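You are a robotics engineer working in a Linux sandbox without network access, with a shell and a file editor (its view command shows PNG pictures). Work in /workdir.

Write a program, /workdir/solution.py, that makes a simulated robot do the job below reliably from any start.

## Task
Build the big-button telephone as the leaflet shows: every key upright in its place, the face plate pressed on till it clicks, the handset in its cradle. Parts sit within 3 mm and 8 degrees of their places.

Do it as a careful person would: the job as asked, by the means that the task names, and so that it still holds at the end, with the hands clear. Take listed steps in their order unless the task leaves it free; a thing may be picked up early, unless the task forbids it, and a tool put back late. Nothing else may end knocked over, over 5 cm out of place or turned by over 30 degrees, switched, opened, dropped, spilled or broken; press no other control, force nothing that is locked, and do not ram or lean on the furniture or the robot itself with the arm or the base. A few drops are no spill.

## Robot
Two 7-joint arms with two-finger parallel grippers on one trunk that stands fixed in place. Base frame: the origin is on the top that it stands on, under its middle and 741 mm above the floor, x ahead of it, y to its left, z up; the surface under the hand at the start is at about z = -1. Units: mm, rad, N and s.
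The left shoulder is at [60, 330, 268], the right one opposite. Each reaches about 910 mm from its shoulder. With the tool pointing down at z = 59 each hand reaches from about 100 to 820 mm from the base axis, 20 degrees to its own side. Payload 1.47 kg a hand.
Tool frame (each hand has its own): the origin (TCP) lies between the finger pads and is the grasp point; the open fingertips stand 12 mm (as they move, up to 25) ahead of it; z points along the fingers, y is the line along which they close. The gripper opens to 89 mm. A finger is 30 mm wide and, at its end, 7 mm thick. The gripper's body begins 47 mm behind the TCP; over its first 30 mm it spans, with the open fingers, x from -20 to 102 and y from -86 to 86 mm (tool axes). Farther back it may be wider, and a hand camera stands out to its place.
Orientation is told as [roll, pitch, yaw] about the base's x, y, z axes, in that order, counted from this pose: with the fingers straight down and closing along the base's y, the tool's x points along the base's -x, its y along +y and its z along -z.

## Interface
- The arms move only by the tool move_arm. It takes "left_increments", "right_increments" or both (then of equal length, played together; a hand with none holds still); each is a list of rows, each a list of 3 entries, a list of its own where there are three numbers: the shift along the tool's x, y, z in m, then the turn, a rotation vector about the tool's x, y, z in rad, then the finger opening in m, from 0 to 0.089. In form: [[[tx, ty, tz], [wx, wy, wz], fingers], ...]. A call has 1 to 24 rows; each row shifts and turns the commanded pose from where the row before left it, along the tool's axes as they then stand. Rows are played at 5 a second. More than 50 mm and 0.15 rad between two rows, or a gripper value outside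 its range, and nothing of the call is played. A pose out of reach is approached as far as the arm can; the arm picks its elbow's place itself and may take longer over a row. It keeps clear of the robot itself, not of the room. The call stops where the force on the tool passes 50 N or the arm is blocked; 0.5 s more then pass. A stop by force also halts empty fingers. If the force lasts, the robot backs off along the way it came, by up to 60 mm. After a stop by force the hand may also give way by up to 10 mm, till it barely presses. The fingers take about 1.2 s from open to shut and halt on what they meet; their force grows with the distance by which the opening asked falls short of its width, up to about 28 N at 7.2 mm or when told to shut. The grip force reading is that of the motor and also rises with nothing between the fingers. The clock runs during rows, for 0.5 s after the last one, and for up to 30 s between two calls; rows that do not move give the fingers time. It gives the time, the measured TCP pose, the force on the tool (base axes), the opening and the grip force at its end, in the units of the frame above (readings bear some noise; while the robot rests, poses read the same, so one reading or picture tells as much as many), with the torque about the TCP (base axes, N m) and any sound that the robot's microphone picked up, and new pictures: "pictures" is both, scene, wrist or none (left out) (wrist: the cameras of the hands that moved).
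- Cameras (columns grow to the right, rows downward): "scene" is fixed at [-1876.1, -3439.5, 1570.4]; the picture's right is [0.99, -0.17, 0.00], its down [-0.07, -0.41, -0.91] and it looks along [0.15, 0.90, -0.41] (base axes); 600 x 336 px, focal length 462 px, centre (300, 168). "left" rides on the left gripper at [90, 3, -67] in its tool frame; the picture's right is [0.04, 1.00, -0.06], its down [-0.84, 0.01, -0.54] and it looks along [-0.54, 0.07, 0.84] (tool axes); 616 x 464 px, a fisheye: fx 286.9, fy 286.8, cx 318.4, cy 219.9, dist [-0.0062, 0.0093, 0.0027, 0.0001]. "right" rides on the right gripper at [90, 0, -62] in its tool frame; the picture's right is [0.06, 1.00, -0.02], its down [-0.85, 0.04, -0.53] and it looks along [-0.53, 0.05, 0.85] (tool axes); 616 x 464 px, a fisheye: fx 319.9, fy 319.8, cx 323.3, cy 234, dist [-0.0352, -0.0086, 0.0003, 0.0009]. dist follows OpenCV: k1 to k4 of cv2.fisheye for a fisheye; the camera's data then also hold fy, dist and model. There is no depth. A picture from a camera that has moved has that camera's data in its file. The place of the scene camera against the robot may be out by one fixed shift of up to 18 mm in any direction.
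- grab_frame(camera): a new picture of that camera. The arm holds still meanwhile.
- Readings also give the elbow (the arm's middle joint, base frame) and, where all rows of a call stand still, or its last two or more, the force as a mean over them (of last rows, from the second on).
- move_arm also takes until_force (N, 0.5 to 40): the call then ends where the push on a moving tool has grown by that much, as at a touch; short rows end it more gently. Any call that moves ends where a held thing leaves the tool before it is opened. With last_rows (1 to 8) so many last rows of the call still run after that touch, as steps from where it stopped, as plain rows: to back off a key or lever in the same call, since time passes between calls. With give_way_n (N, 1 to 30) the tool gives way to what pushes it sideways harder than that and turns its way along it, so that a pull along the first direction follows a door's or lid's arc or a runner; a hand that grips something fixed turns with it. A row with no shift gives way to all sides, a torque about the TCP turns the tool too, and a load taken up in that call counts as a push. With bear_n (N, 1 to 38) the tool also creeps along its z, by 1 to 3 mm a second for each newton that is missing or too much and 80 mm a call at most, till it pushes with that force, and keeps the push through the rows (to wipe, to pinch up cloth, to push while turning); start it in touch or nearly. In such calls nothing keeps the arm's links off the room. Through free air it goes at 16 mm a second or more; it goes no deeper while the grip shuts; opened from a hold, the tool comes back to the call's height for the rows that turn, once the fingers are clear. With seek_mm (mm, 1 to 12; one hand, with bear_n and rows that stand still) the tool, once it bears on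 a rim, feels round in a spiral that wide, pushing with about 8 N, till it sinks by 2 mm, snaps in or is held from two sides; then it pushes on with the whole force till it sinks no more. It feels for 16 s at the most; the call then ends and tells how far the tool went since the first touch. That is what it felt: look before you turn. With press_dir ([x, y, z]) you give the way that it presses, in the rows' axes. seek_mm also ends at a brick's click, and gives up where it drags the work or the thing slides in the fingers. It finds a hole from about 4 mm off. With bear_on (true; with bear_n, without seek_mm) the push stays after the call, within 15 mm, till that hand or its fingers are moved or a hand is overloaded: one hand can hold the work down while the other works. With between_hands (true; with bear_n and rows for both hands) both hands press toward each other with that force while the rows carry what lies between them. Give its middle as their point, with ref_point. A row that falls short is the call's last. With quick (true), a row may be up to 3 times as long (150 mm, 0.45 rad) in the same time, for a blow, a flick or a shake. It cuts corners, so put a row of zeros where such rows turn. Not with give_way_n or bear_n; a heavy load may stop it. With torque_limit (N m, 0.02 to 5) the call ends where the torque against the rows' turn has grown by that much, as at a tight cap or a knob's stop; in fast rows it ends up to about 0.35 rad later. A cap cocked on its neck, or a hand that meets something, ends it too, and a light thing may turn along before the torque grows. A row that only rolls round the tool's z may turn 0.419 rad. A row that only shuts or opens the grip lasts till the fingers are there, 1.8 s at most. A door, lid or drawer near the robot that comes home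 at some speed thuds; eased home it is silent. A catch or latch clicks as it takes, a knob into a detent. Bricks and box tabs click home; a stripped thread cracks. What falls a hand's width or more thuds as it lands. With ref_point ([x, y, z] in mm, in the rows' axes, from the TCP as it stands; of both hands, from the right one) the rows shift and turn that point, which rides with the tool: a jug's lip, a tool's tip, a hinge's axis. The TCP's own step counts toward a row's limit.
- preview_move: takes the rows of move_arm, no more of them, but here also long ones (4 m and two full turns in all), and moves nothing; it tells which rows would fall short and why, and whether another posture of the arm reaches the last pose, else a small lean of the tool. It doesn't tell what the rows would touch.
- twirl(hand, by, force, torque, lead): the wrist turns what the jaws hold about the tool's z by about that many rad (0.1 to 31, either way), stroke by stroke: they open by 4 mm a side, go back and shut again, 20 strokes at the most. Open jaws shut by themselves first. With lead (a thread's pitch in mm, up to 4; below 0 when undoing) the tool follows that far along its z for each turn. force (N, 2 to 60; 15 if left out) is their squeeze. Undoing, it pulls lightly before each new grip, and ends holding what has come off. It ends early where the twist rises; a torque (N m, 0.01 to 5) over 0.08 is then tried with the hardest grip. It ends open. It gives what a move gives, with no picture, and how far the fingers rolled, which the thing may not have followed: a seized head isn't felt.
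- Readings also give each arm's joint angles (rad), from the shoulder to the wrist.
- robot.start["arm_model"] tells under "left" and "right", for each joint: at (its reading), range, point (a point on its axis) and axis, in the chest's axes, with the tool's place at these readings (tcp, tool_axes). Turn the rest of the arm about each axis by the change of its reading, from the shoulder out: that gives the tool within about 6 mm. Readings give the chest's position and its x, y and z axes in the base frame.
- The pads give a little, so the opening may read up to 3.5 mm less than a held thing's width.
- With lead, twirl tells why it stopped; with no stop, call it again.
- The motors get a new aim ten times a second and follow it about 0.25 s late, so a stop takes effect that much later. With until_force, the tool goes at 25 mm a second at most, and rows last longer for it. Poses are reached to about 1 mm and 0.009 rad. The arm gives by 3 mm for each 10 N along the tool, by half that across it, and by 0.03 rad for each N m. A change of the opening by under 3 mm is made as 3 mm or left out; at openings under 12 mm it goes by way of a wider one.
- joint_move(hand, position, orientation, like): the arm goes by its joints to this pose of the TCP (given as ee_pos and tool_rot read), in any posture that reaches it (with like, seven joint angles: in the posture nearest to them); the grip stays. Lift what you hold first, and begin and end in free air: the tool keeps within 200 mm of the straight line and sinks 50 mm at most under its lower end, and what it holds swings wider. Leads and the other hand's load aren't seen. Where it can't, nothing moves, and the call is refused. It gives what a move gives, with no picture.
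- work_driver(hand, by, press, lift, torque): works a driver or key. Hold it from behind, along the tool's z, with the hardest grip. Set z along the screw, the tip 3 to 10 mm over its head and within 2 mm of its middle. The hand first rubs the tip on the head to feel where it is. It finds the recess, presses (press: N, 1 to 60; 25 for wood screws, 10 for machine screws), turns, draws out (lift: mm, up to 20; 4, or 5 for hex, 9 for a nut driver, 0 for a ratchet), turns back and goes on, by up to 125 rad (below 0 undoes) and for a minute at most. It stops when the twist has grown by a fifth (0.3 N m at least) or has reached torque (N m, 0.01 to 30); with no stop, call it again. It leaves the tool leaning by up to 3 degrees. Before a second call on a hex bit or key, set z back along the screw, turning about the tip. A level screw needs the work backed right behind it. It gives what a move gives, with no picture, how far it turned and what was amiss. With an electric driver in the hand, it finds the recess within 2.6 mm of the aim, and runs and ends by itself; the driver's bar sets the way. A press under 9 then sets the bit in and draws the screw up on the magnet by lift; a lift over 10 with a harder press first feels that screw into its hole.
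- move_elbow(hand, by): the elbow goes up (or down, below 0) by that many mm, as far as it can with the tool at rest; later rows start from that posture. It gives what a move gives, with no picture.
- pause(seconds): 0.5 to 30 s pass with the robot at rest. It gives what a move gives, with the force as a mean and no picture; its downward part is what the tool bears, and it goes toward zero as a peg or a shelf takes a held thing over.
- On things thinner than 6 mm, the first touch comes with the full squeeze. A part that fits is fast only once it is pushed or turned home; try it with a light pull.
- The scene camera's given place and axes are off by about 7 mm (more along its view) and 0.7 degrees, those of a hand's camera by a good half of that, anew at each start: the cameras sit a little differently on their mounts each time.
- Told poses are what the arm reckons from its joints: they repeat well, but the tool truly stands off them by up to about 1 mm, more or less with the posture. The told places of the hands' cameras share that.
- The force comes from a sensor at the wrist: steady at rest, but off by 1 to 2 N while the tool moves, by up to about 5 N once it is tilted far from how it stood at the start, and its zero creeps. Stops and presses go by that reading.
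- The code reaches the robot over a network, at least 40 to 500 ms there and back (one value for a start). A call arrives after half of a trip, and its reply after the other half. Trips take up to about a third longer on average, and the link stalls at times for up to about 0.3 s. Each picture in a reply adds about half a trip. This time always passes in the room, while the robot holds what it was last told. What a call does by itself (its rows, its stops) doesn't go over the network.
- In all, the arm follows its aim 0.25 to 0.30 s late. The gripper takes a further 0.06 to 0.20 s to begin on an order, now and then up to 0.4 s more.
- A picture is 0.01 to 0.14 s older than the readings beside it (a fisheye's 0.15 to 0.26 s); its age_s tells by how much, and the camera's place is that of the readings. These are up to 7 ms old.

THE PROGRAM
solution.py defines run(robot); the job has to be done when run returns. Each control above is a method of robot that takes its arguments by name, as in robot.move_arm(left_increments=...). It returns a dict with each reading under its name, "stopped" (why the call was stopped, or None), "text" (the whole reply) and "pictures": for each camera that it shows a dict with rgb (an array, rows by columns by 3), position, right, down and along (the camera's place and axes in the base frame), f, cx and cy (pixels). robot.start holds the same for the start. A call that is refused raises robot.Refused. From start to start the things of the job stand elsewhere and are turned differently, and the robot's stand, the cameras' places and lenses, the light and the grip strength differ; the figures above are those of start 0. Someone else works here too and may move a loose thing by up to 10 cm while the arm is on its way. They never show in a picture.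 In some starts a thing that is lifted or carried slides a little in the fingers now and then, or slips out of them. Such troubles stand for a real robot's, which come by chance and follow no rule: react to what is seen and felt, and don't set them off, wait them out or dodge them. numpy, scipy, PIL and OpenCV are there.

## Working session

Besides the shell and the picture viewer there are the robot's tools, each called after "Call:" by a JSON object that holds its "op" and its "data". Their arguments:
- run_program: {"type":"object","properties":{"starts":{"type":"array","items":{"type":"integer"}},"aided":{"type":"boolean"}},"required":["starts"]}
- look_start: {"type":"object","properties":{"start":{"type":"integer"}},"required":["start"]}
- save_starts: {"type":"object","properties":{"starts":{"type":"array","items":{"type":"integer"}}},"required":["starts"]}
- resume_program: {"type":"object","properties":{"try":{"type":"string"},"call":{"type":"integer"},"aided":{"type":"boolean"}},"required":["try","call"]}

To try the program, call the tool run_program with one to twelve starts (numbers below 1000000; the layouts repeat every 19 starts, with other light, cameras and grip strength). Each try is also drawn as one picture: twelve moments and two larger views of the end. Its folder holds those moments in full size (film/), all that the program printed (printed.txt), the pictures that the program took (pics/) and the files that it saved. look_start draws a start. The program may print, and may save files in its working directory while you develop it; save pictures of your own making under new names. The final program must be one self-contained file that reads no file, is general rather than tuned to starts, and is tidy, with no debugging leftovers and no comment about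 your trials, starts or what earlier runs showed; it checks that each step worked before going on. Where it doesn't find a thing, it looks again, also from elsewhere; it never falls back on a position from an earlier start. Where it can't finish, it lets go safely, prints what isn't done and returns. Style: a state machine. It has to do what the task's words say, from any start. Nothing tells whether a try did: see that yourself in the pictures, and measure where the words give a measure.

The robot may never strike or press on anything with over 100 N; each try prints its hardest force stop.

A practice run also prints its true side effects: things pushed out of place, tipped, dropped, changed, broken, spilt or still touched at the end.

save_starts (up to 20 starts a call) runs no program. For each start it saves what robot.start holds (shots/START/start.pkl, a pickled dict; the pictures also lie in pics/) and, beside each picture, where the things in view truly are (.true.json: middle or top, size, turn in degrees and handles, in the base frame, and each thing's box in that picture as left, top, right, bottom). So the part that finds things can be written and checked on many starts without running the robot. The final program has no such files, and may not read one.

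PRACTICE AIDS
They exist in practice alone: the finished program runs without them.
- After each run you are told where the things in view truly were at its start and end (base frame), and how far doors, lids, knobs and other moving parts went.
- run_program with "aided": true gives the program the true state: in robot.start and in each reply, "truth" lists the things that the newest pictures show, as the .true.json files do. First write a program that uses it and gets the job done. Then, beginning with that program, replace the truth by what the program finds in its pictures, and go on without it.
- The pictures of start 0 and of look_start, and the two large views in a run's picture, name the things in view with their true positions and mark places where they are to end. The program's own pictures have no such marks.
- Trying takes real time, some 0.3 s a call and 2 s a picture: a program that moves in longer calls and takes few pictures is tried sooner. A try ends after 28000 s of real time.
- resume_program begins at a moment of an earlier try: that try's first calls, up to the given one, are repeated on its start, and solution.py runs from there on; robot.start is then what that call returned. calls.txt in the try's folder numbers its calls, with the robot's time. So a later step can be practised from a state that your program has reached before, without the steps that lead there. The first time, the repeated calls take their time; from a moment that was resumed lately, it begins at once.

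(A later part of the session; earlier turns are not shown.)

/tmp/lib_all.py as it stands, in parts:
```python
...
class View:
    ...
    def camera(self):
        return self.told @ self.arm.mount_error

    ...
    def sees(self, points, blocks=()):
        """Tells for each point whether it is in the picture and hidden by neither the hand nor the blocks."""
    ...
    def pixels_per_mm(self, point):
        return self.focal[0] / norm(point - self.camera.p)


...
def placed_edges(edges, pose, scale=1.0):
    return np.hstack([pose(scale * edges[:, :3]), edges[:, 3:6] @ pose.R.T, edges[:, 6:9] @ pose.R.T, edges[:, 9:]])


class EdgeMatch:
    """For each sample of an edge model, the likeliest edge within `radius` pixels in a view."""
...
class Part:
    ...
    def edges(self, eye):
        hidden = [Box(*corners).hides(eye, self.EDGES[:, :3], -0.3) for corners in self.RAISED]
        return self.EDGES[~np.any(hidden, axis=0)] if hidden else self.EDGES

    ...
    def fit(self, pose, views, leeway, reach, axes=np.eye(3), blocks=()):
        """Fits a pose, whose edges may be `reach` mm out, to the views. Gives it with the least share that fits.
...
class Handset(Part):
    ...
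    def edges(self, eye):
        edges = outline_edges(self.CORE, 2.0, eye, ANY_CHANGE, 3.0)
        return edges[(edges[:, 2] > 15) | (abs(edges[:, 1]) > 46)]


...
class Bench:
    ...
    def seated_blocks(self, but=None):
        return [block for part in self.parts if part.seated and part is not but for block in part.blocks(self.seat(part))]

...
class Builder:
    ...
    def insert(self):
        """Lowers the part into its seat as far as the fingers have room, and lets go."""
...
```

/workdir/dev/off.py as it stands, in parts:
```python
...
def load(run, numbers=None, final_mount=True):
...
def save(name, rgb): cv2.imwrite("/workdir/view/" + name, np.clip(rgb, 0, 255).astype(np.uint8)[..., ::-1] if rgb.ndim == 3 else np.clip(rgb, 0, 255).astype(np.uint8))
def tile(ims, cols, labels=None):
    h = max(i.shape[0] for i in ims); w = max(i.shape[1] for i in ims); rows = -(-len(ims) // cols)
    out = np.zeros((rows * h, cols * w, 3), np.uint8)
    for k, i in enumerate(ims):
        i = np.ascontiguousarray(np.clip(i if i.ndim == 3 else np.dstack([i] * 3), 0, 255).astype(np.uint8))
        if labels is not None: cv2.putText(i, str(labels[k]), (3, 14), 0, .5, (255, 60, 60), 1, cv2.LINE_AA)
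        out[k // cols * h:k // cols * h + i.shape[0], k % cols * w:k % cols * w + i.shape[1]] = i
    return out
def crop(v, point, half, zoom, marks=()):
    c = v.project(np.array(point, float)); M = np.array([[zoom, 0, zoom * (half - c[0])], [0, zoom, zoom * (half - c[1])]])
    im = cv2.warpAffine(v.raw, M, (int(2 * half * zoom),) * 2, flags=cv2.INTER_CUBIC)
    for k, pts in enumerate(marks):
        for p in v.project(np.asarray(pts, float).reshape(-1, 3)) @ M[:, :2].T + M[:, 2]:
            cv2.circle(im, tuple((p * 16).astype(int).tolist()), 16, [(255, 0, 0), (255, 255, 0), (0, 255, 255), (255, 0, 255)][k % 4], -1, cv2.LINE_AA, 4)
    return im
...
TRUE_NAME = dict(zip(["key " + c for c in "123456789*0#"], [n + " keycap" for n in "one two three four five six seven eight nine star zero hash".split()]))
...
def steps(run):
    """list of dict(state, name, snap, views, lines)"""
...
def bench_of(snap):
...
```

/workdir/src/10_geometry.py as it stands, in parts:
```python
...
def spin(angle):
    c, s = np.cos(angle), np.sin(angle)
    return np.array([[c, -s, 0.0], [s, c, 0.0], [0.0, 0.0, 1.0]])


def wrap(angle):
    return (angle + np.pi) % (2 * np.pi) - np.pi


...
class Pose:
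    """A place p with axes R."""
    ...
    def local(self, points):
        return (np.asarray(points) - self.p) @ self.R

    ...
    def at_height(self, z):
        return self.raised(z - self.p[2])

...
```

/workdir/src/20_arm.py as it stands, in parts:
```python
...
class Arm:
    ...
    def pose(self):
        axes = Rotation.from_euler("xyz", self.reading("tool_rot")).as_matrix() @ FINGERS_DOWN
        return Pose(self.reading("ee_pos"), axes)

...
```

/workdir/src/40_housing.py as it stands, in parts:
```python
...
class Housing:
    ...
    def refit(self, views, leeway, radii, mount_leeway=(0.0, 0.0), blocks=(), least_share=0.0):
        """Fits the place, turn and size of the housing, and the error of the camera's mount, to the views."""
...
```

```bash
cd /workdir && cat dev/trace.py dev/off.py dev/build.sh dev/log.sh dev/resume.py dev/t_replay.py dev/m.py dev/ed.py
```

```text
# DEV-ONLY tracing
import pickle, time, sys, io, base64, zlib
np.set_printoptions(precision=2, suppress=True, linewidth=220)
_N = [0]; _T0 = time.time(); TRUTH = {}; FRESH = {}; CALLS = [0]; STOP_AT = None
TRUE_NAME = dict(zip(["key " + c for c in "123456789*0#"], [n + " keycap" for n in "one two three four five six seven eight nine star zero hash".split()]))
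TRUE_NAME.update({"circuit board": "telephone circuit board", "speaker": "speaker capsule", "display": "display module", "face plate": "face plate", "handset": "cordless handset"})
def trace(*a): print("   ", *a)
def _truth(r):
    if r.get("pictures"):
        FRESH.clear()
        for t in r.get("truth") or []: TRUTH[t["name"]] = FRESH[t["name"]] = t
def trace_error(part, pose):
    t = FRESH.get(TRUE_NAME[part.name])
    if not t or "yaw" not in t: return ""
    return "TRUE-est %s yaw %.0f tilt %.0f" % ((t["centre"] - pose(part.size * (0, 0, .5))).round(1), np.degrees(wrap(np.radians(t["yaw"]) - pose.yaw)), t["tilt"])
def trace_move(arm, now, options):
    r = arm.reply; _truth(r); e = arm.pose.p - now[-1].p
    extra = [l for l in r["text"].split("\n") if not l.startswith(("time", "left_", "right_", "chest", "stopped", "left joints", "right joints"))]
    print("      mv", arm.side[0], "t%.1f" % r["time"], "n%d" % len(now), arm.pose.p, "rot", np.degrees(arm.reading("tool_rot")).round(1), "e", e.round(1), "F", arm.force, "w", arm.width, r[arm.side + "_grip_force"],
          "q", arm.reading("joint angles").round(1), {k: v for k, v in options.items() if k not in ("pictures", "press_dir")} or "", r["stopped"] or "", extra or "")
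def trace_view(v):
    r = v.arm.reply; _truth(r)
    d = dict(picture={k: x for k, x in r["pictures"][v.arm.side].items() if k != "rgb"}, png=cv2.imencode(".png", np.asarray(r["pictures"][v.arm.side]["rgb"]))[1], side=v.arm.side,
             tool=(v.tool.p, v.tool.R), width=v.opening, mount=(v.arm.mount_error.p, v.arm.mount_error.R), truth=dict(TRUTH), time=r["time"])
    pickle.dump(d, open("w%03d.pkl" % _N[0], "wb")); v.number = _N[0]; print("      view", _N[0]); _N[0] += 1
    return v
def _p(P): return None if P is None else (P.p.tolist(), P.R.tolist())
def snapshot(b, state):
    B = b.bench; g = b.grasp
    return dict(state=state.value, arm=b.arms.index(b.arm), arms=[(_p(a.aim), a.opening, _p(a.mount_error), _p(a.camera_in_tool), a.shoulder.tolist()) for a in b.arms],
                housing=(_p(B.housing.pose), float(B.housing.scale)), leaflet=(_p(B.fixtures[-1].pose), B.fixtures[-1].half.tolist()),
                parts=[(_p(p.pose), float(p.certainty), p.seated) for p in B.parts], part=B.parts.index(b.part) if b.part else None, holding=bool(b.holding), target=_p(b.target),
                grasp=g and (_p(g.held), float(g.width), float(g.opening)), last_seen=None if b.last_seen is None else b.last_seen.tolist())
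def restore(b, d):
    P = lambda x: None if x is None else Pose(*x); B = b.bench
    for a, (aim, o, m, c, s) in zip(b.arms, d["arms"]): a.aim, a.opening, a.mount_error, a.camera_in_tool = P(aim), o, P(m), P(c)
    b.robot.start["pictures"] = {}
    b.arm = b.arms[d["arm"]]; B.housing = Housing(P(d["housing"][0]), d["housing"][1]); B.lay_out()
    h = np.array(d["leaflet"][1]); B.fixtures.append(Box(-h, h, P(d["leaflet"][0])))
    for p, (pose, c, s) in zip(B.parts, d["parts"]): p.pose, p.certainty, p.seated = P(pose), c, s
    b.part = None if d["part"] is None else B.parts[d["part"]]; b.holding = d["holding"]; b.target = P(d["target"])
    b.last_seen = None if d["last_seen"] is None else np.array(d["last_seen"])
    if d["grasp"] and b.part: b.grasp = Grasp(b.arm, b.part, P(d["grasp"][0]), *d["grasp"][1:])
    return State(d["state"])
def trace_state(b, state):
    t = max(a.reply["time"] for a in b.arms)
    print("##", state.value, b.part.name if b.part else "", "t%.1f cpu %.0f real %.0f" % (t, time.process_time(), time.time() - _T0))
    if b.bench.parts: open("states.txt", "a").write(repr((t, snapshot(b, state))) + "\n")
    return HOOK(b, state)
def fake_start(robot):
    pic = dict(rgb=np.zeros((4, 4, 3)), f=1, cx=0, cy=0, dist=[0] * 4, right=[1, 0, 0], down=[0, 1, 0], along=[0, 0, 1], position=[0, 0, 0])
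    robot.start["pictures"] = dict(left=pic, right=pic)
    robot.start.setdefault("arm_model", {s: dict(point=[0, [60, y, 0]]) for s, y in (("left", 330), ("right", -330))})
def HOOK(b, state): return state
def run(robot):
    _truth(robot.start)
    sys.stdout = open("log.txt", "w")
    try: MAIN(robot)
    except Exception:
        import traceback; traceback.print_exc(file=sys.stdout); print("CRASH", traceback.format_exc()[-300:], file=sys.__stdout__)
    finally:
        pickle.dump(dict(truth=TRUTH), open("end.pkl", "wb")); sys.stdout.flush(); sys.stdout = sys.__stdout__
def MAIN(robot): Builder(robot).run()
"""offline loading of the library and saved views"""
import glob, pickle, os, sys, time
_src = "".join(open(f).read() for f in sorted(glob.glob("/workdir/src/*.py")))
open("/tmp/lib_all.py", "w").write(_src)
exec(compile(_src, "/tmp/lib_all.py", "exec"))
np.set_printoptions(precision=2, suppress=True, linewidth=220)
def trace(*a): print("   ", *a)
def trace_view(v): return v
class FakeArm(Arm):
    def __init__(self, side):
        self.side = side; self.mount_error = Pose(); self.outward = 1 if side == "left" else -1
        self.shoulder = np.array([60., 330 * self.outward, 268.])
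    pose = None; width = None
def load(run, numbers=None, final_mount=True):
    if not os.path.isdir(run): run = glob.glob(f"/workdir/runs/{run}")[0]
    arms = {s: FakeArm(s) for s in ("left", "right")}; views = {}
    for f in sorted(glob.glob(run + "/w*.pkl")):
        n = int(f[-7:-4]); d = pickle.load(open(f, "rb")); a = arms[d["side"]]
        a.mount_error = Pose(*d["mount"])
        if numbers is not None and n not in numbers: continue
        pic = dict(d["picture"], rgb=cv2.imdecode(d["png"], 1))
        a.reply = {"pictures": {a.side: pic}}; a.pose = Pose(*d["tool"]); a.width = d["width"]
        v = View(a); v.truth = d["truth"]; v.raw = pic["rgb"]; v.number = n; v.time = d["time"]; views[n] = v
        a.camera_in_tool = a.pose.inverse() @ v.told
    return views
def save(name, rgb): cv2.imwrite("/workdir/view/" + name, np.clip(rgb, 0, 255).astype(np.uint8)[..., ::-1] if rgb.ndim == 3 else np.clip(rgb, 0, 255).astype(np.uint8))
def tile(ims, cols, labels=None):
    h = max(i.shape[0] for i in ims); w = max(i.shape[1] for i in ims); rows = -(-len(ims) // cols)
    out = np.zeros((rows * h, cols * w, 3), np.uint8)
    for k, i in enumerate(ims):
        i = np.ascontiguousarray(np.clip(i if i.ndim == 3 else np.dstack([i] * 3), 0, 255).astype(np.uint8))
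        if labels is not None: cv2.putText(i, str(labels[k]), (3, 14), 0, .5, (255, 60, 60), 1, cv2.LINE_AA)
        out[k // cols * h:k // cols * h + i.shape[0], k % cols * w:k % cols * w + i.shape[1]] = i
    return out
def crop(v, point, half, zoom, marks=()):
    c = v.project(np.array(point, float)); M = np.array([[zoom, 0, zoom * (half - c[0])], [0, zoom, zoom * (half - c[1])]])
    im = cv2.warpAffine(v.raw, M, (int(2 * half * zoom),) * 2, flags=cv2.INTER_CUBIC)
    for k, pts in enumerate(marks):
        for p in v.project(np.asarray(pts, float).reshape(-1, 3)) @ M[:, :2].T + M[:, 2]:
            cv2.circle(im, tuple((p * 16).astype(int).tolist()), 16, [(255, 0, 0), (255, 255, 0), (0, 255, 255), (255, 0, 255)][k % 4], -1, cv2.LINE_AA, 4)
    return im
def true_pose(t): return Pose(t["centre"], spin(np.radians(t["yaw"])))
def ruled(v, P, hx, hy, sp, s=1.0, gain=1.0, every=10):
    """rectified picture in frame P (y up) with nominal-scale ticks"""
    im = np.ascontiguousarray(np.clip(v.colours(plane_grid(P, hx * s, hy * s, sp * s))[::-1] * gain, 0, 255).astype(np.uint8))
    h, w = im.shape[:2]
    for x in range(-int(hx // every) * every, int(hx) + 1, every):
        for y in range(-int(hy // every) * every, int(hy) + 1, every):
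            cv2.circle(im, (int(round((w - 1) / 2 + x / sp)), int(round((h - 1) / 2 - y / sp))), 2 if x % 50 == 0 and y % 50 == 0 else 1, (255, 255, 0) if x == 0 or y == 0 else (255, 0, 0), -1)
    return im
TRUE_NAME = dict(zip(["key " + c for c in "123456789*0#"], [n + " keycap" for n in "one two three four five six seven eight nine star zero hash".split()]))
TRUE_NAME.update({"circuit board": "telephone circuit board", "speaker": "speaker capsule", "display": "display module", "face plate": "face plate", "handset": "cordless handset"})
def steps(run):
    """list of dict(state, name, snap, views, lines)"""
    d = glob.glob(f"/workdir/runs/{run}")[0]; out = []
    snaps = [eval(l.replace("np.float64", "").replace("np.True_", "True").replace("np.False_", "False"))[1] for l in open(d + "/states.txt")]; cur = None
    for l in open(d + "/log.txt"):
        if l.startswith("## ") and not l.startswith("## survey"):
            w = l.split(); cur = dict(state=w[1], name=" ".join(w[2:-5]), snap=snaps[len(out)], views=[], lines=[]); out.append(cur)
        elif cur is not None:
            if l.startswith("      view"): cur["views"].append(int(l.split()[1]))
            cur["lines"].append(l.rstrip())
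    return out
_benches = {}
def bench_of(snap):
    s = snap["housing"][1]
    if s not in _benches:
        B = _benches[s] = Bench([FakeArm("left"), FakeArm("right")]); B.housing = Housing(Pose(), s); B.lay_out()
        h = np.array(snap["leaflet"][1]); B.fixtures.append(Box(-h, h, Pose(*snap["leaflet"][0])))
    B = _benches[s]; B.housing.pose = Pose(*snap["housing"][0])
    for p, (pose, c, seated) in zip(B.parts, snap["parts"]): p.pose, p.certainty, p.seated = pose and Pose(*pose), c, seated
    return B, (B.parts[snap["part"]] if snap["part"] is not None else None)
#!/bin/bash
# usage: build.sh final | dev [extra files]
cd /workdir
mode=$1; shift
if [ "$mode" = final ]; then
  cat src/*.py | grep -v '# DEV$' > solution.py
else
  cat src/*.py dev/trace.py "$@" > solution.py
fi
python3 -m py_compile solution.py && wc -l solution.py
#!/bin/bash
# log.sh RUN [grep -E pattern] : printout without the moves
grep -hvE "^ *$" $(ls /workdir/runs/$1/log.txt 2>/dev/null || ls /workdir/runs/$1/printed.txt) | grep -vE "^      (mv|view)" | grep -E "${2:-.}" | cut -c1-${3:-170}
#!/usr/bin/env python3
"""resume.py RUN 'state part' [occurrence] [extra.py] : builds a dev solution that resumes there; prints the call number"""
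import sys, re, subprocess
run, what = sys.argv[1:3]; occ = int(sys.argv[3]) if len(sys.argv) > 3 else 0; extra = sys.argv[4:]
d = f"/workdir/runs/{run}/"
lines = [l for l in open(d + "log.txt") if l.startswith("## ") and not l.startswith("## survey")]
snaps = open(d + "states.txt").read().splitlines()
i = [k for k, l in enumerate(lines) if l.startswith("## " + what + " t")][occ]
t, snap = eval(snaps[i].replace("np.float64", ""))
calls = [l for l in open(d + "calls.txt")]
open("/tmp/resume_main.py", "w").write(f"\nSNAP = {snap!r}\ndef MAIN(robot):\n    fake_start(robot)\n    b = Builder(robot); b.run(restore(b, SNAP))\n")
subprocess.run(["/workdir/dev/build.sh", "dev", "/tmp/resume_main.py"] + extra)
print(lines[i].strip()); print("".join(l[:90].rstrip() + "\n" for l in calls if any(abs(float(x) - t) < .16 for x in re.findall(r"\d+\.\d+", l[:40])[:1])))
import sys; sys.path.insert(0, "/workdir/dev")
import off; from off import *
off.trace = lambda *a: None
for run in sys.argv[1:]:
    V = load(run); S = steps(run)
    for st in S:
        if not st["views"]: continue
        B, p = bench_of(st["snap"]); n = st["views"][0]
        if st["state"] == "pick":
            P, sh = p.measure([V[n - 1], V[n]]); print("\n%s %s pick %.2f z %.1f tilt %.0f" % (st["name"][:7], V[n].arm.side[0], sh, P.p[2], np.degrees(P.tilt)), end=" ")
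        if st["state"] == "align":
            v = V[n]; H = Pose(*st["snap"]["grasp"][0]); P, sh = p.fit(v.tool @ H, [v], (0.4, 0.3, 2, 0.01, 0.05, 0.01), 6., v.tool.R); h = v.tool.inverse() @ P
            print("hold %.2f" % sh, h.p - H.p, np.degrees(turn_vector(h.R @ H.R.T))[1].round(1), end="")
import sys; sys.path.insert(0, "/workdir/dev")
from off import *
run = sys.argv[1]; nums = [int(a) for s in sys.argv[2].split(",") for a in (range(int(s.split("-")[0]), int(s.split("-")[1]) + 1) if "-" in s else [s])]
sc = float(sys.argv[3]) if len(sys.argv) > 3 else 1; cols = int(sys.argv[4]) if len(sys.argv) > 4 else 3
V = load(run, nums); nums = [n for n in nums if n in V]
save("m.png", tile([cv2.resize(V[n].raw, None, fx=sc, fy=sc, interpolation=cv2.INTER_AREA if sc < 1 else cv2.INTER_CUBIC) for n in nums], cols, nums))
import glob
def sub(f, a, b):
    f = glob.glob(f"/workdir/src/{f}*.py")[0] if not f.endswith(".py") else f
    s = open(f).read(); assert s.count(a) == 1, (f, s.count(a), a); open(f, "w").write(s.replace(a, b, 1))
def between(f, a, b, new):
    """replaces from the start of a up to the start of b"""
    f = glob.glob(f"/workdir/src/{f}*.py")[0] if not f.endswith(".py") else f
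    s = open(f).read(); i = s.index(a); j = s.index(b, i + 1) if b else len(s); open(f, "w").write(s[:i] + new + s[j:])
```

```bash
cd /workdir && python3 dev/t_replay.py 009_start13; echo; grep -n -B3 -A12 "## inspect speaker" runs/009_start13/log.txt | cut -c1-220 | head -60
```

```text
circuit r pick 0.92 z 9.0 tilt 0 hold 0.88 [-0.59 -0.1   0.38] -0.1
speaker l pick 0.39 z -1.6 tilt 0 
speaker l pick 0.91 z 0.3 tilt 0 hold 0.72 [-0.22 -0.08 -0.24] -0.6
display r pick 0.96 z 1.8 tilt 0 hold 0.73 [ 0.23 -0.33  1.28] -0.1
key 1 l pick 0.90 z 0.3 tilt 0 hold 0.95 [ 0.34  0.21 -0.19] 0.2
key 2 l pick 0.98 z 1.1 tilt 0 hold 0.99 [0.01 0.34 0.78] 0.0
key 3 l pick 0.40 z 1.0 tilt 0 
key 3 l pick 0.42 z 0.6 tilt 0 
key 3 l pick 0.80 z 0.7 tilt 0 hold 0.99 [-0.05  0.27 -0.25] 0.2
key 4 l pick 0.89 z 0.9 tilt 0 hold 0.92 [ 0.21 -0.1   1.25] -0.0
key 5 l pick 0.30 z 1.5 tilt 0 
key 5 l pick 0.92 z 1.1 tilt 0 hold 0.99 [-0.06  0.09  0.54] -0.3
key 6 l pick 0.78 z 2.2 tilt 0 hold 0.95 [-0.04 -0.03  2.71] -0.4
key 7 l pick 0.83 z 1.1 tilt 0 hold 0.99 [0.27 0.18 0.05] 0.9
key 8 r pick 0.89 z 2.5 tilt 0 hold 0.90 [ 0.21 -0.05 -0.06] 0.5
key 9 r pick 0.82 z 1.9 tilt 0 hold 0.97 [ 0.16 -0.08 -1.08] 0.1
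key * r pick 0.93 z 2.4 tilt 0 hold 0.93 [ 0.26 -0.33  0.49] 0.4
key 0 r pick 0.83 z 2.6 tilt 0 hold 0.96 [ 0.17 -0.2   0.43] 1.0
key # r pick 0.88 z 3.0 tilt 0 hold 0.98 [ 0.01 -0.16 -0.01] 0.6
face pl r pick 0.89 z 8.9 tilt 0 
face pl r pick 0.92 z 9.0 tilt 0 hold 0.78 [-0.19  0.25 -0.17] -0.0
handset l pick 0.92 z 0.1 tilt 0 hold 0.87 [ 0.77 -0.38  0.5 ] -0.2
80-    refit 0.97 (350.6, 45.3, 23.6) yaw -92.3 tilt 0.0 [-0.34  0.41 -0.3 ]
81-    check 0.55 (2.2, -0.9, -2.5) yaw 0.1 tilt 2.0 TRUE-est [-0.6  0.6 -0.4] yaw -180 tilt 0
82-## choose circuit board t111.3 cpu 13 real 190
83:## inspect speaker t111.3 cpu 13 real 190
84-## search speaker t111.3 cpu 13 real 190
85-      mv r t116.0 n17 [357.  -73.8 138.3] rot [ 0.1 20.1 16.2] e [ 0.4 -0.1 -0.8] F [ 0.3  0.  -0.2] w 88.9 0.1 q [ 1.   0.1 -0.3  2.1  0.2  1.2 -2.9]   
86-      view 13
87-    note key 1 (269.6, -308.9, 1.5) yaw -13.2 tilt 0.7 0.85
88-    note key 3 (487.2, -58.3, 1.5) yaw 78.3 tilt 0.5 0.92
89-    note key 5 (239.2, -143.9, 1.9) yaw -36.7 tilt 0.4 0.96
90-    note key # (285.3, -173.0, 1.7) yaw -79.1 tilt 0.5 0.97
91-      mv r t119.0 n7 [518.4 -54.4 138. ] rot [-0.1 20.4  5.7] e [-0.2  0.4 -1.1] F [ 0.1  0.2 -0.3] w 88.9 0.0 q [ 0.8  0.6 -0.5  1.5  0.4  1.5 -2.9]   
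92-      view 14
93-      mv r t122.8 n10 [ 512.9 -336.   139.2] rot [ -0.1  20.  -25.9] e [ 0.  -0.1  0.1] F [ 0.1 -0.1 -0.3] w 88.9 0.1 q [ 0.5  0.4 -0.7  1.9  0.3  1.3 -3. ]   
94-      view 15
95-    note key 8 (297.0, -384.1, 1.7) yaw -144.5 tilt 0.3 0.92
--
98-      view 16
99-    note key 4 (209.5, -381.7, 1.7) yaw -149.1 tilt 0.5 0.98
100-    note speaker (212.2, -321.2, 1.9) yaw 12.6 tilt 0.0 0.97
101:## inspect speaker t125.9 cpu 15 real 206
102-      mv r t129.3 n6 [ 329.8 -460.5  330.5] rot [ -0.2   0.  -45.8] e [-0.2 -0.5  0.5] F [ 0.1 -0.3  0.1] w 88.9 0.0 q [ 0.3 -0.7 -0.5  2.3 -0.3  1.5 -2.4]   
103-      mv l t135.2 n24 [ 249.8 -355.9   75.6] rot [ -0.1   0.3 -47.2] e [ 0.8  0.7 -0.5] F [-0.1  0.1 -0.1] w 50.7 0.1 q [ 1.5  1.2 -0.4  0.7  0.4  1.3 -2.8]   
104-      view 17
105-    inspect 1.00 (212.8, -322.1, 1.6) yaw 12.6 tilt 1.1
106-    note speaker (212.8, -322.1, 1.6) yaw 12.6 tilt 1.1 1.00
107-## pick speaker t135.2 cpu 16 real 214
108-      mv l t138.4 n6 [ 213.7 -322.    50.8] rot [  0.8   1.1 -47.2] e [ 1.   0.6 -0.3] F [ 0.1 -0.1 -0.2] w 50.7 0.0 q [ 1.6  1.  -0.4  1.2  0.4  1.1 -2.8]   
109-      view 18
110-    free 0.55 (214.3, -322.4, -2.2) yaw 12.6 tilt 2.1
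111-    pick 0.40 (213.7, -322.0, -1.6) yaw 12.6 tilt 0.0 lean 0.00 open 51 TRUE-est [-0.7  1.   2.9] yaw -39 tilt 0
112-speaker, pick: it has moved
113:## inspect speaker t138.4 cpu 16 real 217
114-      mv l t141.0 n4 [ 233.  -340.3   76.4] rot [  0.8   1.1 -47.2] e [ 1.2  0.  -0.4] F [ 0.1  0.2 -0.6] w 50.7 0.0 q [ 1.5  1.  -0.4  0.9  0.4  1.2 -2.8]   
115-      view 19
116-    inspect 0.99 (212.5, -321.4, 0.9) yaw 12.6 tilt 0.9
117-    note speaker (212.5, -321.4, 0.9) yaw 12.6 tilt 0.9 0.99
118-## pick speaker t141.0 cpu 17 real 221
119-      mv l t144.0 n5 [ 212.6 -321.1   50.3] rot [  0.4   0.8 -47.2] e [ 0.   0.8 -0.1] F [ 0.  -0.2 -0.5] w 50.7 0.1 q [ 1.6  1.  -0.4  1.2  0.4  1.1 -2.8]   
120-      view 20
121-    free 0.89 (212.7, -321.5, 0.4) yaw 12.6 tilt 0.5
122-    pick 0.91 (212.8, -321.7, 0.3) yaw 12.6 tilt 0.0 lean 0.00 open 51 TRUE-est [0.2 0.7 1.1] yaw -39 tilt 0
123-      mv l t145.2 n1 [ 213.2 -321.5   50.4] rot [ -0.1   0.5 -47.3] e [0.4 0.2 0. ] F [ 0.1 -0.1 -0.5] w 50.7 0.0 q [ 1.6  1.  -0.4  1.2  0.4  1.1 -2.8]   
124-      mv l t146.8 n3 [ 213.6 -321.8   28.9] rot [ -0.1   0.5 -47.2] e [ 0.8 -0.1 -0. ] F [ 0.   0.  -0.2] w 50.7 0.1 q [ 1.6  1.  -0.4  1.2  0.4  1.  -2.8] {'until_force': 5.0}  
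125-      mv l t148.3 n1 [ 212.8 -321.5   29.3] rot [ -0.1  -0.1 -47.2] e [0.  0.2 0.4] F [-0.3  0.   0.8] w 35.1 28.1 q [ 1.6  1.  -0.4  1.2  0.4  1.  -2.8]   
```

```bash
cd /workdir && grep -A4 -E "## (inspect|pick) key (3|5|6|9)" runs/009_start13/log.txt | grep -vE "note|view" | cut -c1-200 | head -90
```

```text
## inspect key 3 t286.4 cpu 20 real 443
      mv l t289.1 n7 [ 474.4 -117.1   75.5] rot [   0.3    0.3 -104.3] e [-1.3  0.3 -0. ] F [-0.2  0.5 -0.4] w 35.5 0.1 q [ 1.3  0.7 -0.6  1.6  0.5  1.   1.9]   
## pick key 3 t289.1 cpu 20 real 446
      mv l t292.0 n6 [486.5 -56.2  54. ] rot [   0.5   -0.6 -103.1] e [-0.1  0.4  0.6] F [-0.1  0.2 -0.4] w 35.5 0.0 q [ 1.3  0.7 -0.7  1.8  0.5  0.9  1.7]   
    free 0.41 (486.7, -57.1, 1.3) yaw 75.3 tilt 2.8
    pick 0.40 (487.3, -56.7, 1.4) yaw 77.6 tilt 0.0 lean 0.00 open 36 TRUE-est [ 0.7 -0.3  0.8] yaw -1 tilt 0
--
## inspect key 3 t292.0 cpu 20 real 449
      mv l t294.4 n5 [ 476.4 -118.2   75.7] rot [   0.4   -0.5 -103.2] e [ 0.  -0.1 -0. ] F [ 0.   0.4 -0.4] w 35.5 0.1 q [ 1.3  0.7 -0.6  1.6  0.5  1.   1.9]   
## pick key 3 t294.4 cpu 21 real 452
      mv l t297.3 n6 [487.  -56.7  52.7] rot [  -0.1    0.4 -103.1] e [0.1 0.2 0.2] F [-0.1  0.2 -0.3] w 35.5 0.0 q [ 1.3  0.7 -0.6  1.8  0.5  0.9  1.8]   
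    free 0.45 (487.6, -56.3, 0.7) yaw 77.9 tilt 2.7
    pick 0.46 (487.5, -56.9, 0.7) yaw 77.4 tilt 0.0 lean 0.00 open 36 TRUE-est [ 0.5 -0.1  1.5] yaw -0 tilt 0
--
## inspect key 3 t297.3 cpu 21 real 455
      mv l t299.6 n5 [ 476.1 -118.    75.5] rot [  -0.1    0.4 -103.1] e [-0.4 -0.4 -0. ] F [ 0.   0.2 -0.5] w 35.5 0.1 q [ 1.3  0.8 -0.6  1.6  0.5  1.   1.9]   
## pick key 3 t299.6 cpu 21 real 458
      mv l t302.5 n6 [487.1 -56.4  51.5] rot [   0.2   -0.3 -103.6] e [ 0.2  0.3 -0.2] F [-0.1  0.2 -0.2] w 35.5 0.1 q [ 1.3  0.7 -0.6  1.8  0.5  0.9  1.7]   
    free 0.72 (486.9, -56.2, 0.5) yaw 76.5 tilt 2.6
    pick 0.78 (487.1, -56.7, 0.6) yaw 76.6 tilt 0.0 lean 0.00 open 36 TRUE-est [ 0.9 -0.3  1.6] yaw 0 tilt 0
--
## inspect key 5 t375.6 cpu 22 real 604
      mv l t378.5 n8 [ 189.1 -106.1   75. ] rot [ -0.4   0.1 142. ] e [-0.3  0.2 -1.9] F [0.  0.2 0.1] w 35.5 0.1 q [ 1.4  0.2 -0.1  2.3  0.   0.7  0.6]   
## pick key 5 t378.5 cpu 22 real 607
      mv l t381.4 n6 [ 240.5 -142.    53.1] rot [  0.   -0.7 143.5] e [-0.   0.1 -0.1] F [-0.3  0.4 -0.3] w 35.5 0.1 q [ 1.3  0.4 -0.1  2.1  0.1  0.7  0.5]   
    free 0.31 (239.5, -142.9, 1.8) yaw -36.9 tilt 5.0
    pick 0.27 (240.3, -142.0, 1.4) yaw -37.0 tilt 0.0 lean 0.00 open 36 TRUE-est [-0.3 -1.   0.8] yaw 1 tilt 0
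--
## inspect key 5 t381.4 cpu 22 real 610
      mv l t383.7 n5 [ 187.9 -108.1   76.6] rot [  0.   -0.7 143.5] e [-0.   0.1 -0.5] F [ 0.1  0.  -0.1] w 35.5 0.0 q [ 1.4  0.2 -0.1  2.3  0.1  0.7  0.6]   
## pick key 5 t383.7 cpu 23 real 613
      mv l t386.5 n6 [ 240.1 -142.4   52.3] rot [  0.   -0.7 143.5] e [ 0.3 -0.  -0.1] F [-0.1  0.5 -0.1] w 35.5 0.1 q [ 1.3  0.4 -0.1  2.1  0.1  0.7  0.5]   
    free 0.85 (239.5, -142.2, 1.0) yaw -36.6 tilt 1.2
    pick 0.85 (239.6, -142.4, 0.9) yaw -36.3 tilt 0.0 lean 0.00 open 36 TRUE-est [ 0.4 -0.6  1.3] yaw 0 tilt 0
--
## inspect key 6 t411.5 cpu 23 real 663
## search key 6 t411.5 cpu 23 real 663
      mv l t415.3 n13 [332.1 460.7 328.1] rot [-0.1  0.3 45.7] e [ 2.1  0.7 -1.9] F [-0.3  0.5 -0.3] w 59.7 0.0 q [ 0.6 -0.9 -0.7  2.3 -0.5  1.6 -2.2]   
      mv r t419.9 n14 [ 199.7 -116.6  137.7] rot [-0.2 20.  34.7] e [1.2 0.  0. ] F [ 0.   0.3 -0.4] w 88.5 0.2 q [ 1.4 -0.4 -0.4  2.6 -0.   1.2 -2.8]   
--
## inspect key 6 t431.4 cpu 24 real 680
      mv l t435.6 n14 [539.1 343.8  76.1] rot [-0.1 -0.8 90.6] e [ 0.3 -0.7  0. ] F [-0.3  0.3 -0.1] w 43.3 0.1 q [ 1.   0.6 -1.1  2.2  0.7  0.8 -2.1]   
## pick key 6 t435.6 cpu 24 real 684
      mv l t438.2 n5 [543.9 277.8  51.4] rot [ 0.  -0.2 90.2] e [-0.3 -0.3 -0.5] F [-0.2  0.4  0. ] w 43.3 0.1 q [ 1.1  0.6 -1.   2.1  0.7  0.8 -2. ]   
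    free 0.74 (544.8, 278.0, 2.1) yaw -179.7 tilt 2.7
    pick 0.71 (544.2, 277.9, 2.0) yaw -178.7 tilt 0.0 lean 0.00 open 43 TRUE-est [0.8 0.1 0.2] yaw -1 tilt 0
--
## inspect key 9 t542.1 cpu 26 real 861
      mv r t545.5 n10 [ 463.  -260.9   77.8] rot [  1.   -0.2 -54.2] e [-0.4 -0.8 -0.2] F [ 0.   0.  -0.2] w 42.5 0.0 q [ 1.2  0.1 -1.   2.5  0.2  0.6 -2.1]   
## pick key 9 t545.5 cpu 26 real 864
      mv r t548.2 n6 [ 424.5 -210.9   52.7] rot [ -0.1  -0.3 -53.9] e [-1.  -0.4 -0.7] F [0. 0. 0.] w 42.5 0.1 q [ 1.3  0.1 -1.   2.6  0.2  0.5 -2. ]   
    free 0.85 (425.5, -210.5, 1.7) yaw 35.7 tilt 0.5
    pick 0.85 (425.5, -210.5, 1.6) yaw 35.6 tilt 0.0 lean 0.00 open 43 TRUE-est [0.5 0.5 0.6] yaw -1 tilt 0
```

```bash
cd /workdir && cat > dev/t_pair.py <<'EOF'
import sys; sys.path.insert(0, "/workdir/dev")
import off; from off import *
off.trace = lambda *a: None
for run in sys.argv[1:]:
    V = load(run); S = steps(run)
    for st in S:
        if not st["views"] or st["state"] != "pick": continue
        B, p = bench_of(st["snap"]); n = st["views"][0]
        t = V[n].truth[TRUE_NAME[p.name]]
        P0 = Pose(p.pose.p, spin(p.pose.yaw)).at_height(t["centre"][2] - p.size[2] / 2 - 1.0)
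        res = [p.fit(P0, [V[k]], (5, 5, 1e-3, 1e-5, 1e-5, .1), 5.) for k in (n - 1, n)]
        free = [p.fit(r[0], [V[k]], (5, 5, 15, 1e-5, 1e-5, .1), 2.) for r, k in zip(res, (n - 1, n))]
        R = V[n].tool.R
        print("%-8s %s n%d shares %.2f %.2f" % (p.name[:8], V[n].arm.side[0], n, res[0][1], res[1][1]), "diff tool", (res[1][0].p - res[0][0].p) @ R, "dyaw %.1f" % np.degrees(wrap(res[1][0].yaw - res[0][0].yaw)), "err", (res[0][0].p - t["centre"]) @ R[:, :2], (res[1][0].p - t["centre"]) @ R[:, :2], "zfree %.1f %.1f" % (free[0][0].p[2] - P0.p[2], free[1][0].p[2] - P0.p[2]))
EOF
python3 dev/t_pair.py 009_start13; python3 - <<'EOF'
import pickle
d=pickle.load(open('/workdir/runs/009_start13/w018.pkl','rb')); print(d['picture']); print(d['truth']['speaker capsule'])
EOF
grep CAL runs/009_start13/log.txt
```

```text
circuit  r n10 shares 0.92 0.66 diff tool [-0.35 -0.4   0.  ] dyaw 0.1 err [ 0.29 -0.05] [-0.06 -0.45] zfree 0.9 1.1
speaker  l n18 shares 1.00 0.96 diff tool [1.6  0.79 0.04] dyaw 0.0 err [-1.18 -1.05] [ 0.42 -0.26] zfree 1.1 -0.7
speaker  l n20 shares 0.99 0.94 diff tool [0.06 0.28 0.  ] dyaw -0.0 err [-0.43 -0.79] [-0.37 -0.5 ] zfree 0.2 -0.1
display  r n24 shares 0.98 0.94 diff tool [-0.1  -0.24 -0.  ] dyaw -0.0 err [ 0.07 -0.98] [-0.03 -1.22] zfree 0.4 0.9
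key 1    l n28 shares 0.98 0.91 diff tool [0.71 0.07 0.  ] dyaw -0.2 err [-0.72  0.05] [-0.01  0.12] zfree 1.3 -0.0
key 2    l n32 shares 0.98 0.98 diff tool [ 0.06 -0.14 -0.  ] dyaw -0.5 err [0.07 0.63] [0.13 0.49] zfree 0.0 -0.4
key 3    l n36 shares 0.83 0.96 diff tool [0.08 0.9  0.01] dyaw -1.1 err [ 0.06 -1.52] [ 0.14 -0.63] zfree 0.3 0.3
key 3    l n38 shares 0.87 0.99 diff tool [0.35 0.86 0.  ] dyaw -0.7 err [ 0.04 -1.16] [ 0.39 -0.31] zfree 0.5 -0.5
key 3    l n40 shares 0.85 0.91 diff tool [ 0.37  0.27 -0.  ] dyaw 0.0 err [ 0.27 -1.11] [ 0.65 -0.84] zfree -0.1 -0.7
key 4    l n44 shares 0.96 0.97 diff tool [ 0.35 -0.17  0.07] dyaw 0.6 err [-2.25  0.37] [-1.89  0.2 ] zfree 0.9 0.2
key 5    l n48 shares 0.92 0.98 diff tool [-0.15  1.07  0.  ] dyaw 1.0 err [-0.31 -0.92] [-0.46  0.16] zfree -0.4 0.2
key 5    l n50 shares 0.94 0.97 diff tool [ 0.05  0.25 -0.  ] dyaw 0.6 err [-0.46 -0.35] [-0.41 -0.1 ] zfree -0.6 -0.1
key 6    l n57 shares 0.91 0.85 diff tool [-0.68  0.4   0.  ] dyaw -0.4 err [0.06 0.74] [-0.62  1.14] zfree 0.1 -0.3
key 7    l n61 shares 0.89 0.86 diff tool [ 0.1  -0.25  0.  ] dyaw -0.4 err [-1.15 -0.44] [-1.05 -0.7 ] zfree 0.3 0.2
key 8    r n65 shares 0.89 0.92 diff tool [-0.84 -0.46  0.  ] dyaw 0.7 err [-0.38 -0.39] [-1.21 -0.86] zfree 2.3 1.4
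key 9    r n69 shares 0.82 0.82 diff tool [-0.48 -0.33  0.  ] dyaw -0.4 err [-0.05 -0.67] [-0.54 -1.  ] zfree 2.3 0.5
key *    r n73 shares 0.90 0.94 diff tool [-0.63 -0.1  -0.01] dyaw 0.3 err [-0.68  0.8 ] [-1.31  0.7 ] zfree 2.1 1.8
key 0    r n77 shares 0.81 0.90 diff tool [-1.   -0.17 -0.01] dyaw 1.1 err [ 0.17 -0.72] [-0.83 -0.89] zfree 2.4 1.6
key #    r n81 shares 0.89 0.92 diff tool [-1.19 -0.23 -0.  ] dyaw -0.4 err [ 0.01 -0.73] [-1.18 -0.96] zfree 2.1 1.6
face pla r n85 shares 0.70 0.65 diff tool [-0.18  0.57 -0.  ] dyaw -0.1 err [-1.03 -1.67] [-1.2 -1.1] zfree 2.0 1.0
face pla r n87 shares 0.97 0.60 diff tool [-0.58 -1.15 -0.  ] dyaw 0.1 err [-0.62 -0.25] [-1.2  -1.41] zfree 0.9 1.5
handset  l n91 shares 0.97 0.97 diff tool [-0.27  0.41  0.  ] dyaw 0.1 err [-1.39 -1.  ] [-1.66 -0.59] zfree -0.2 -0.0
{'position': array([ 150.4, -262.6,  116.6]), 'right': array([0.7778, 0.628 , 0.0273]), 'down': array([ 0.5307, -0.6794,  0.5067]), 'along': array([ 0.3367, -0.3796, -0.8617]), 'f': 303.5, 'cx': 314.6, 'cy': 230.2, 'fy': 303.4, 'dist': array([-0.0117,  0.0034,  0.0014, -0.0001]), 'model': 'fisheye', 'age_s': 0.242}
{'name': 'speaker capsule', 'centre': [213.0, -321.0, 7.0], 'size': [36.0, 36.0, 11.0], 'yaw': -26.0, 'tilt': 0, 'foot_top_z': [2.0, 13.0]}
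    CAL 0.91 (350.6, 45.8, 22.5) yaw -92.4 tilt 0.0 1.0258 [-1.37  2.4   3.57] [ 0.   -0.64 -0.56]
    CAL 0.93 (350.5, 44.9, 23.3) yaw -92.8 tilt 0.0 1.0321 [ 2.8  -1.29  2.98] [ 0.03 -0.07  0.07]
```

```bash
cd /workdir && cat > dev/t_check.py <<'EOF'
import sys; sys.path.insert(0, "/workdir/dev")
import off; from off import *
off.trace = lambda *a: None
run = sys.argv[1]; names = sys.argv[2:]
V = load(run); S = steps(run); ims = []
for st in S:
    if not st["views"] or st["state"] != "check" or not any(st["name"].startswith(n) for n in names): continue
    B, p = bench_of(st["snap"]); v = V[st["views"][0]]; p.seated = True
    B.housing.refit([v], (2, 2, 0.5, 0.02, 1e-5), (8, 4, 2, 2), blocks=B.seated_blocks(), least_share=0.5)
    seat = B.seat(p); e = p.edges(seat.local(v.camera.p) / p.scale); e = placed_edges(e, seat, p.scale); e = e[v.sees(e[:, :3], B.seated_blocks(p))]
    m = EdgeMatch(v, v.camera, e, 2.0)
    half = min(200, p.size.max() * .65 * v.pixels_per_mm(seat.p))
    ims.append(crop(v, seat.p, half, 300 / half, [e[~m.found, :3], e[m.found, :3]]))
save("m.png", tile(ims, 3 if len(ims) > 4 else 2))
EOF
python3 dev/t_check.py 009_start13 circ face hand disp; dev/log.sh 009_start13 "  check"
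```

```text
    check 0.55 (2.2, -0.9, -2.5) yaw 0.1 tilt 2.0 TRUE-est [-0.6  0.6 -0.4] yaw -180 tilt 0
    check 0.72 (-0.2, 0.8, -0.7) yaw 0.0 tilt 0.1 TRUE-est [ 0.7 -0.2  1.1] yaw 112 tilt 0
    check 0.97 (-1.5, -0.1, 0.0) yaw -0.5 tilt 0.2 TRUE-est [ 0.3  0.5 -0.2] yaw 180 tilt 0
    check 0.92 (-0.0, 1.6, -0.6) yaw 0.1 tilt 4.4 TRUE-est [ 0.2 -0.2  2.7] yaw -1 tilt 5
    check 0.85 (-0.2, -0.0, 1.4) yaw 0.1 tilt 3.9 TRUE-est [ 0.8 -0.   4.1] yaw -0 tilt 4
    check 0.85 (-1.1, -0.4, 1.4) yaw -0.6 tilt 5.1 TRUE-est [ 0.7 -1.1  4.3] yaw -1 tilt 7
    check 0.83 (0.9, -1.3, -0.5) yaw -0.3 tilt 1.3 TRUE-est [ 0.7 -0.4  2.8] yaw -1 tilt 2
    check 0.78 (-1.0, 0.1, -0.4) yaw -0.2 tilt 1.0 TRUE-est [ 0.5 -1.1  2.1] yaw -1 tilt 0
    check 0.89 (0.2, -1.1, -0.4) yaw 1.3 tilt 1.8 TRUE-est [ 1.7 -1.1  2. ] yaw 0 tilt 0
    check 0.90 (-0.1, -0.2, -0.1) yaw -0.3 tilt 3.8 TRUE-est [ 0.1 -1.7  2.9] yaw -1 tilt 5
    check 0.76 (-0.3, 1.1, 0.4) yaw -0.5 tilt 0.5 TRUE-est [0.7 0.3 0.5] yaw -0 tilt 0
    check 0.85 (-0.3, -0.5, 0.3) yaw 0.7 tilt 3.9 TRUE-est [1.  0.7 1.3] yaw -0 tilt 4
    check 0.91 (0.9, 0.5, -0.3) yaw 0.3 tilt 1.8 TRUE-est [0.7 0.  0.3] yaw -0 tilt 0
    check 0.81 (1.1, -0.0, -0.8) yaw 0.0 tilt 1.7 TRUE-est [1.  0.6 0.4] yaw -0 tilt 1
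    check 0.85 (-0.0, 0.5, -0.1) yaw -0.2 tilt 1.9 TRUE-est [0.8 0.5 0.4] yaw -0 tilt 0
    check 0.52 (0.0, 0.4, 1.5) yaw 0.0 tilt 1.0 
    check 0.88 (2.0, -1.4, 1.0) yaw -0.3 tilt 0.5 TRUE-est [-0.8 -2.5  2.9] yaw -1 tilt 0
```

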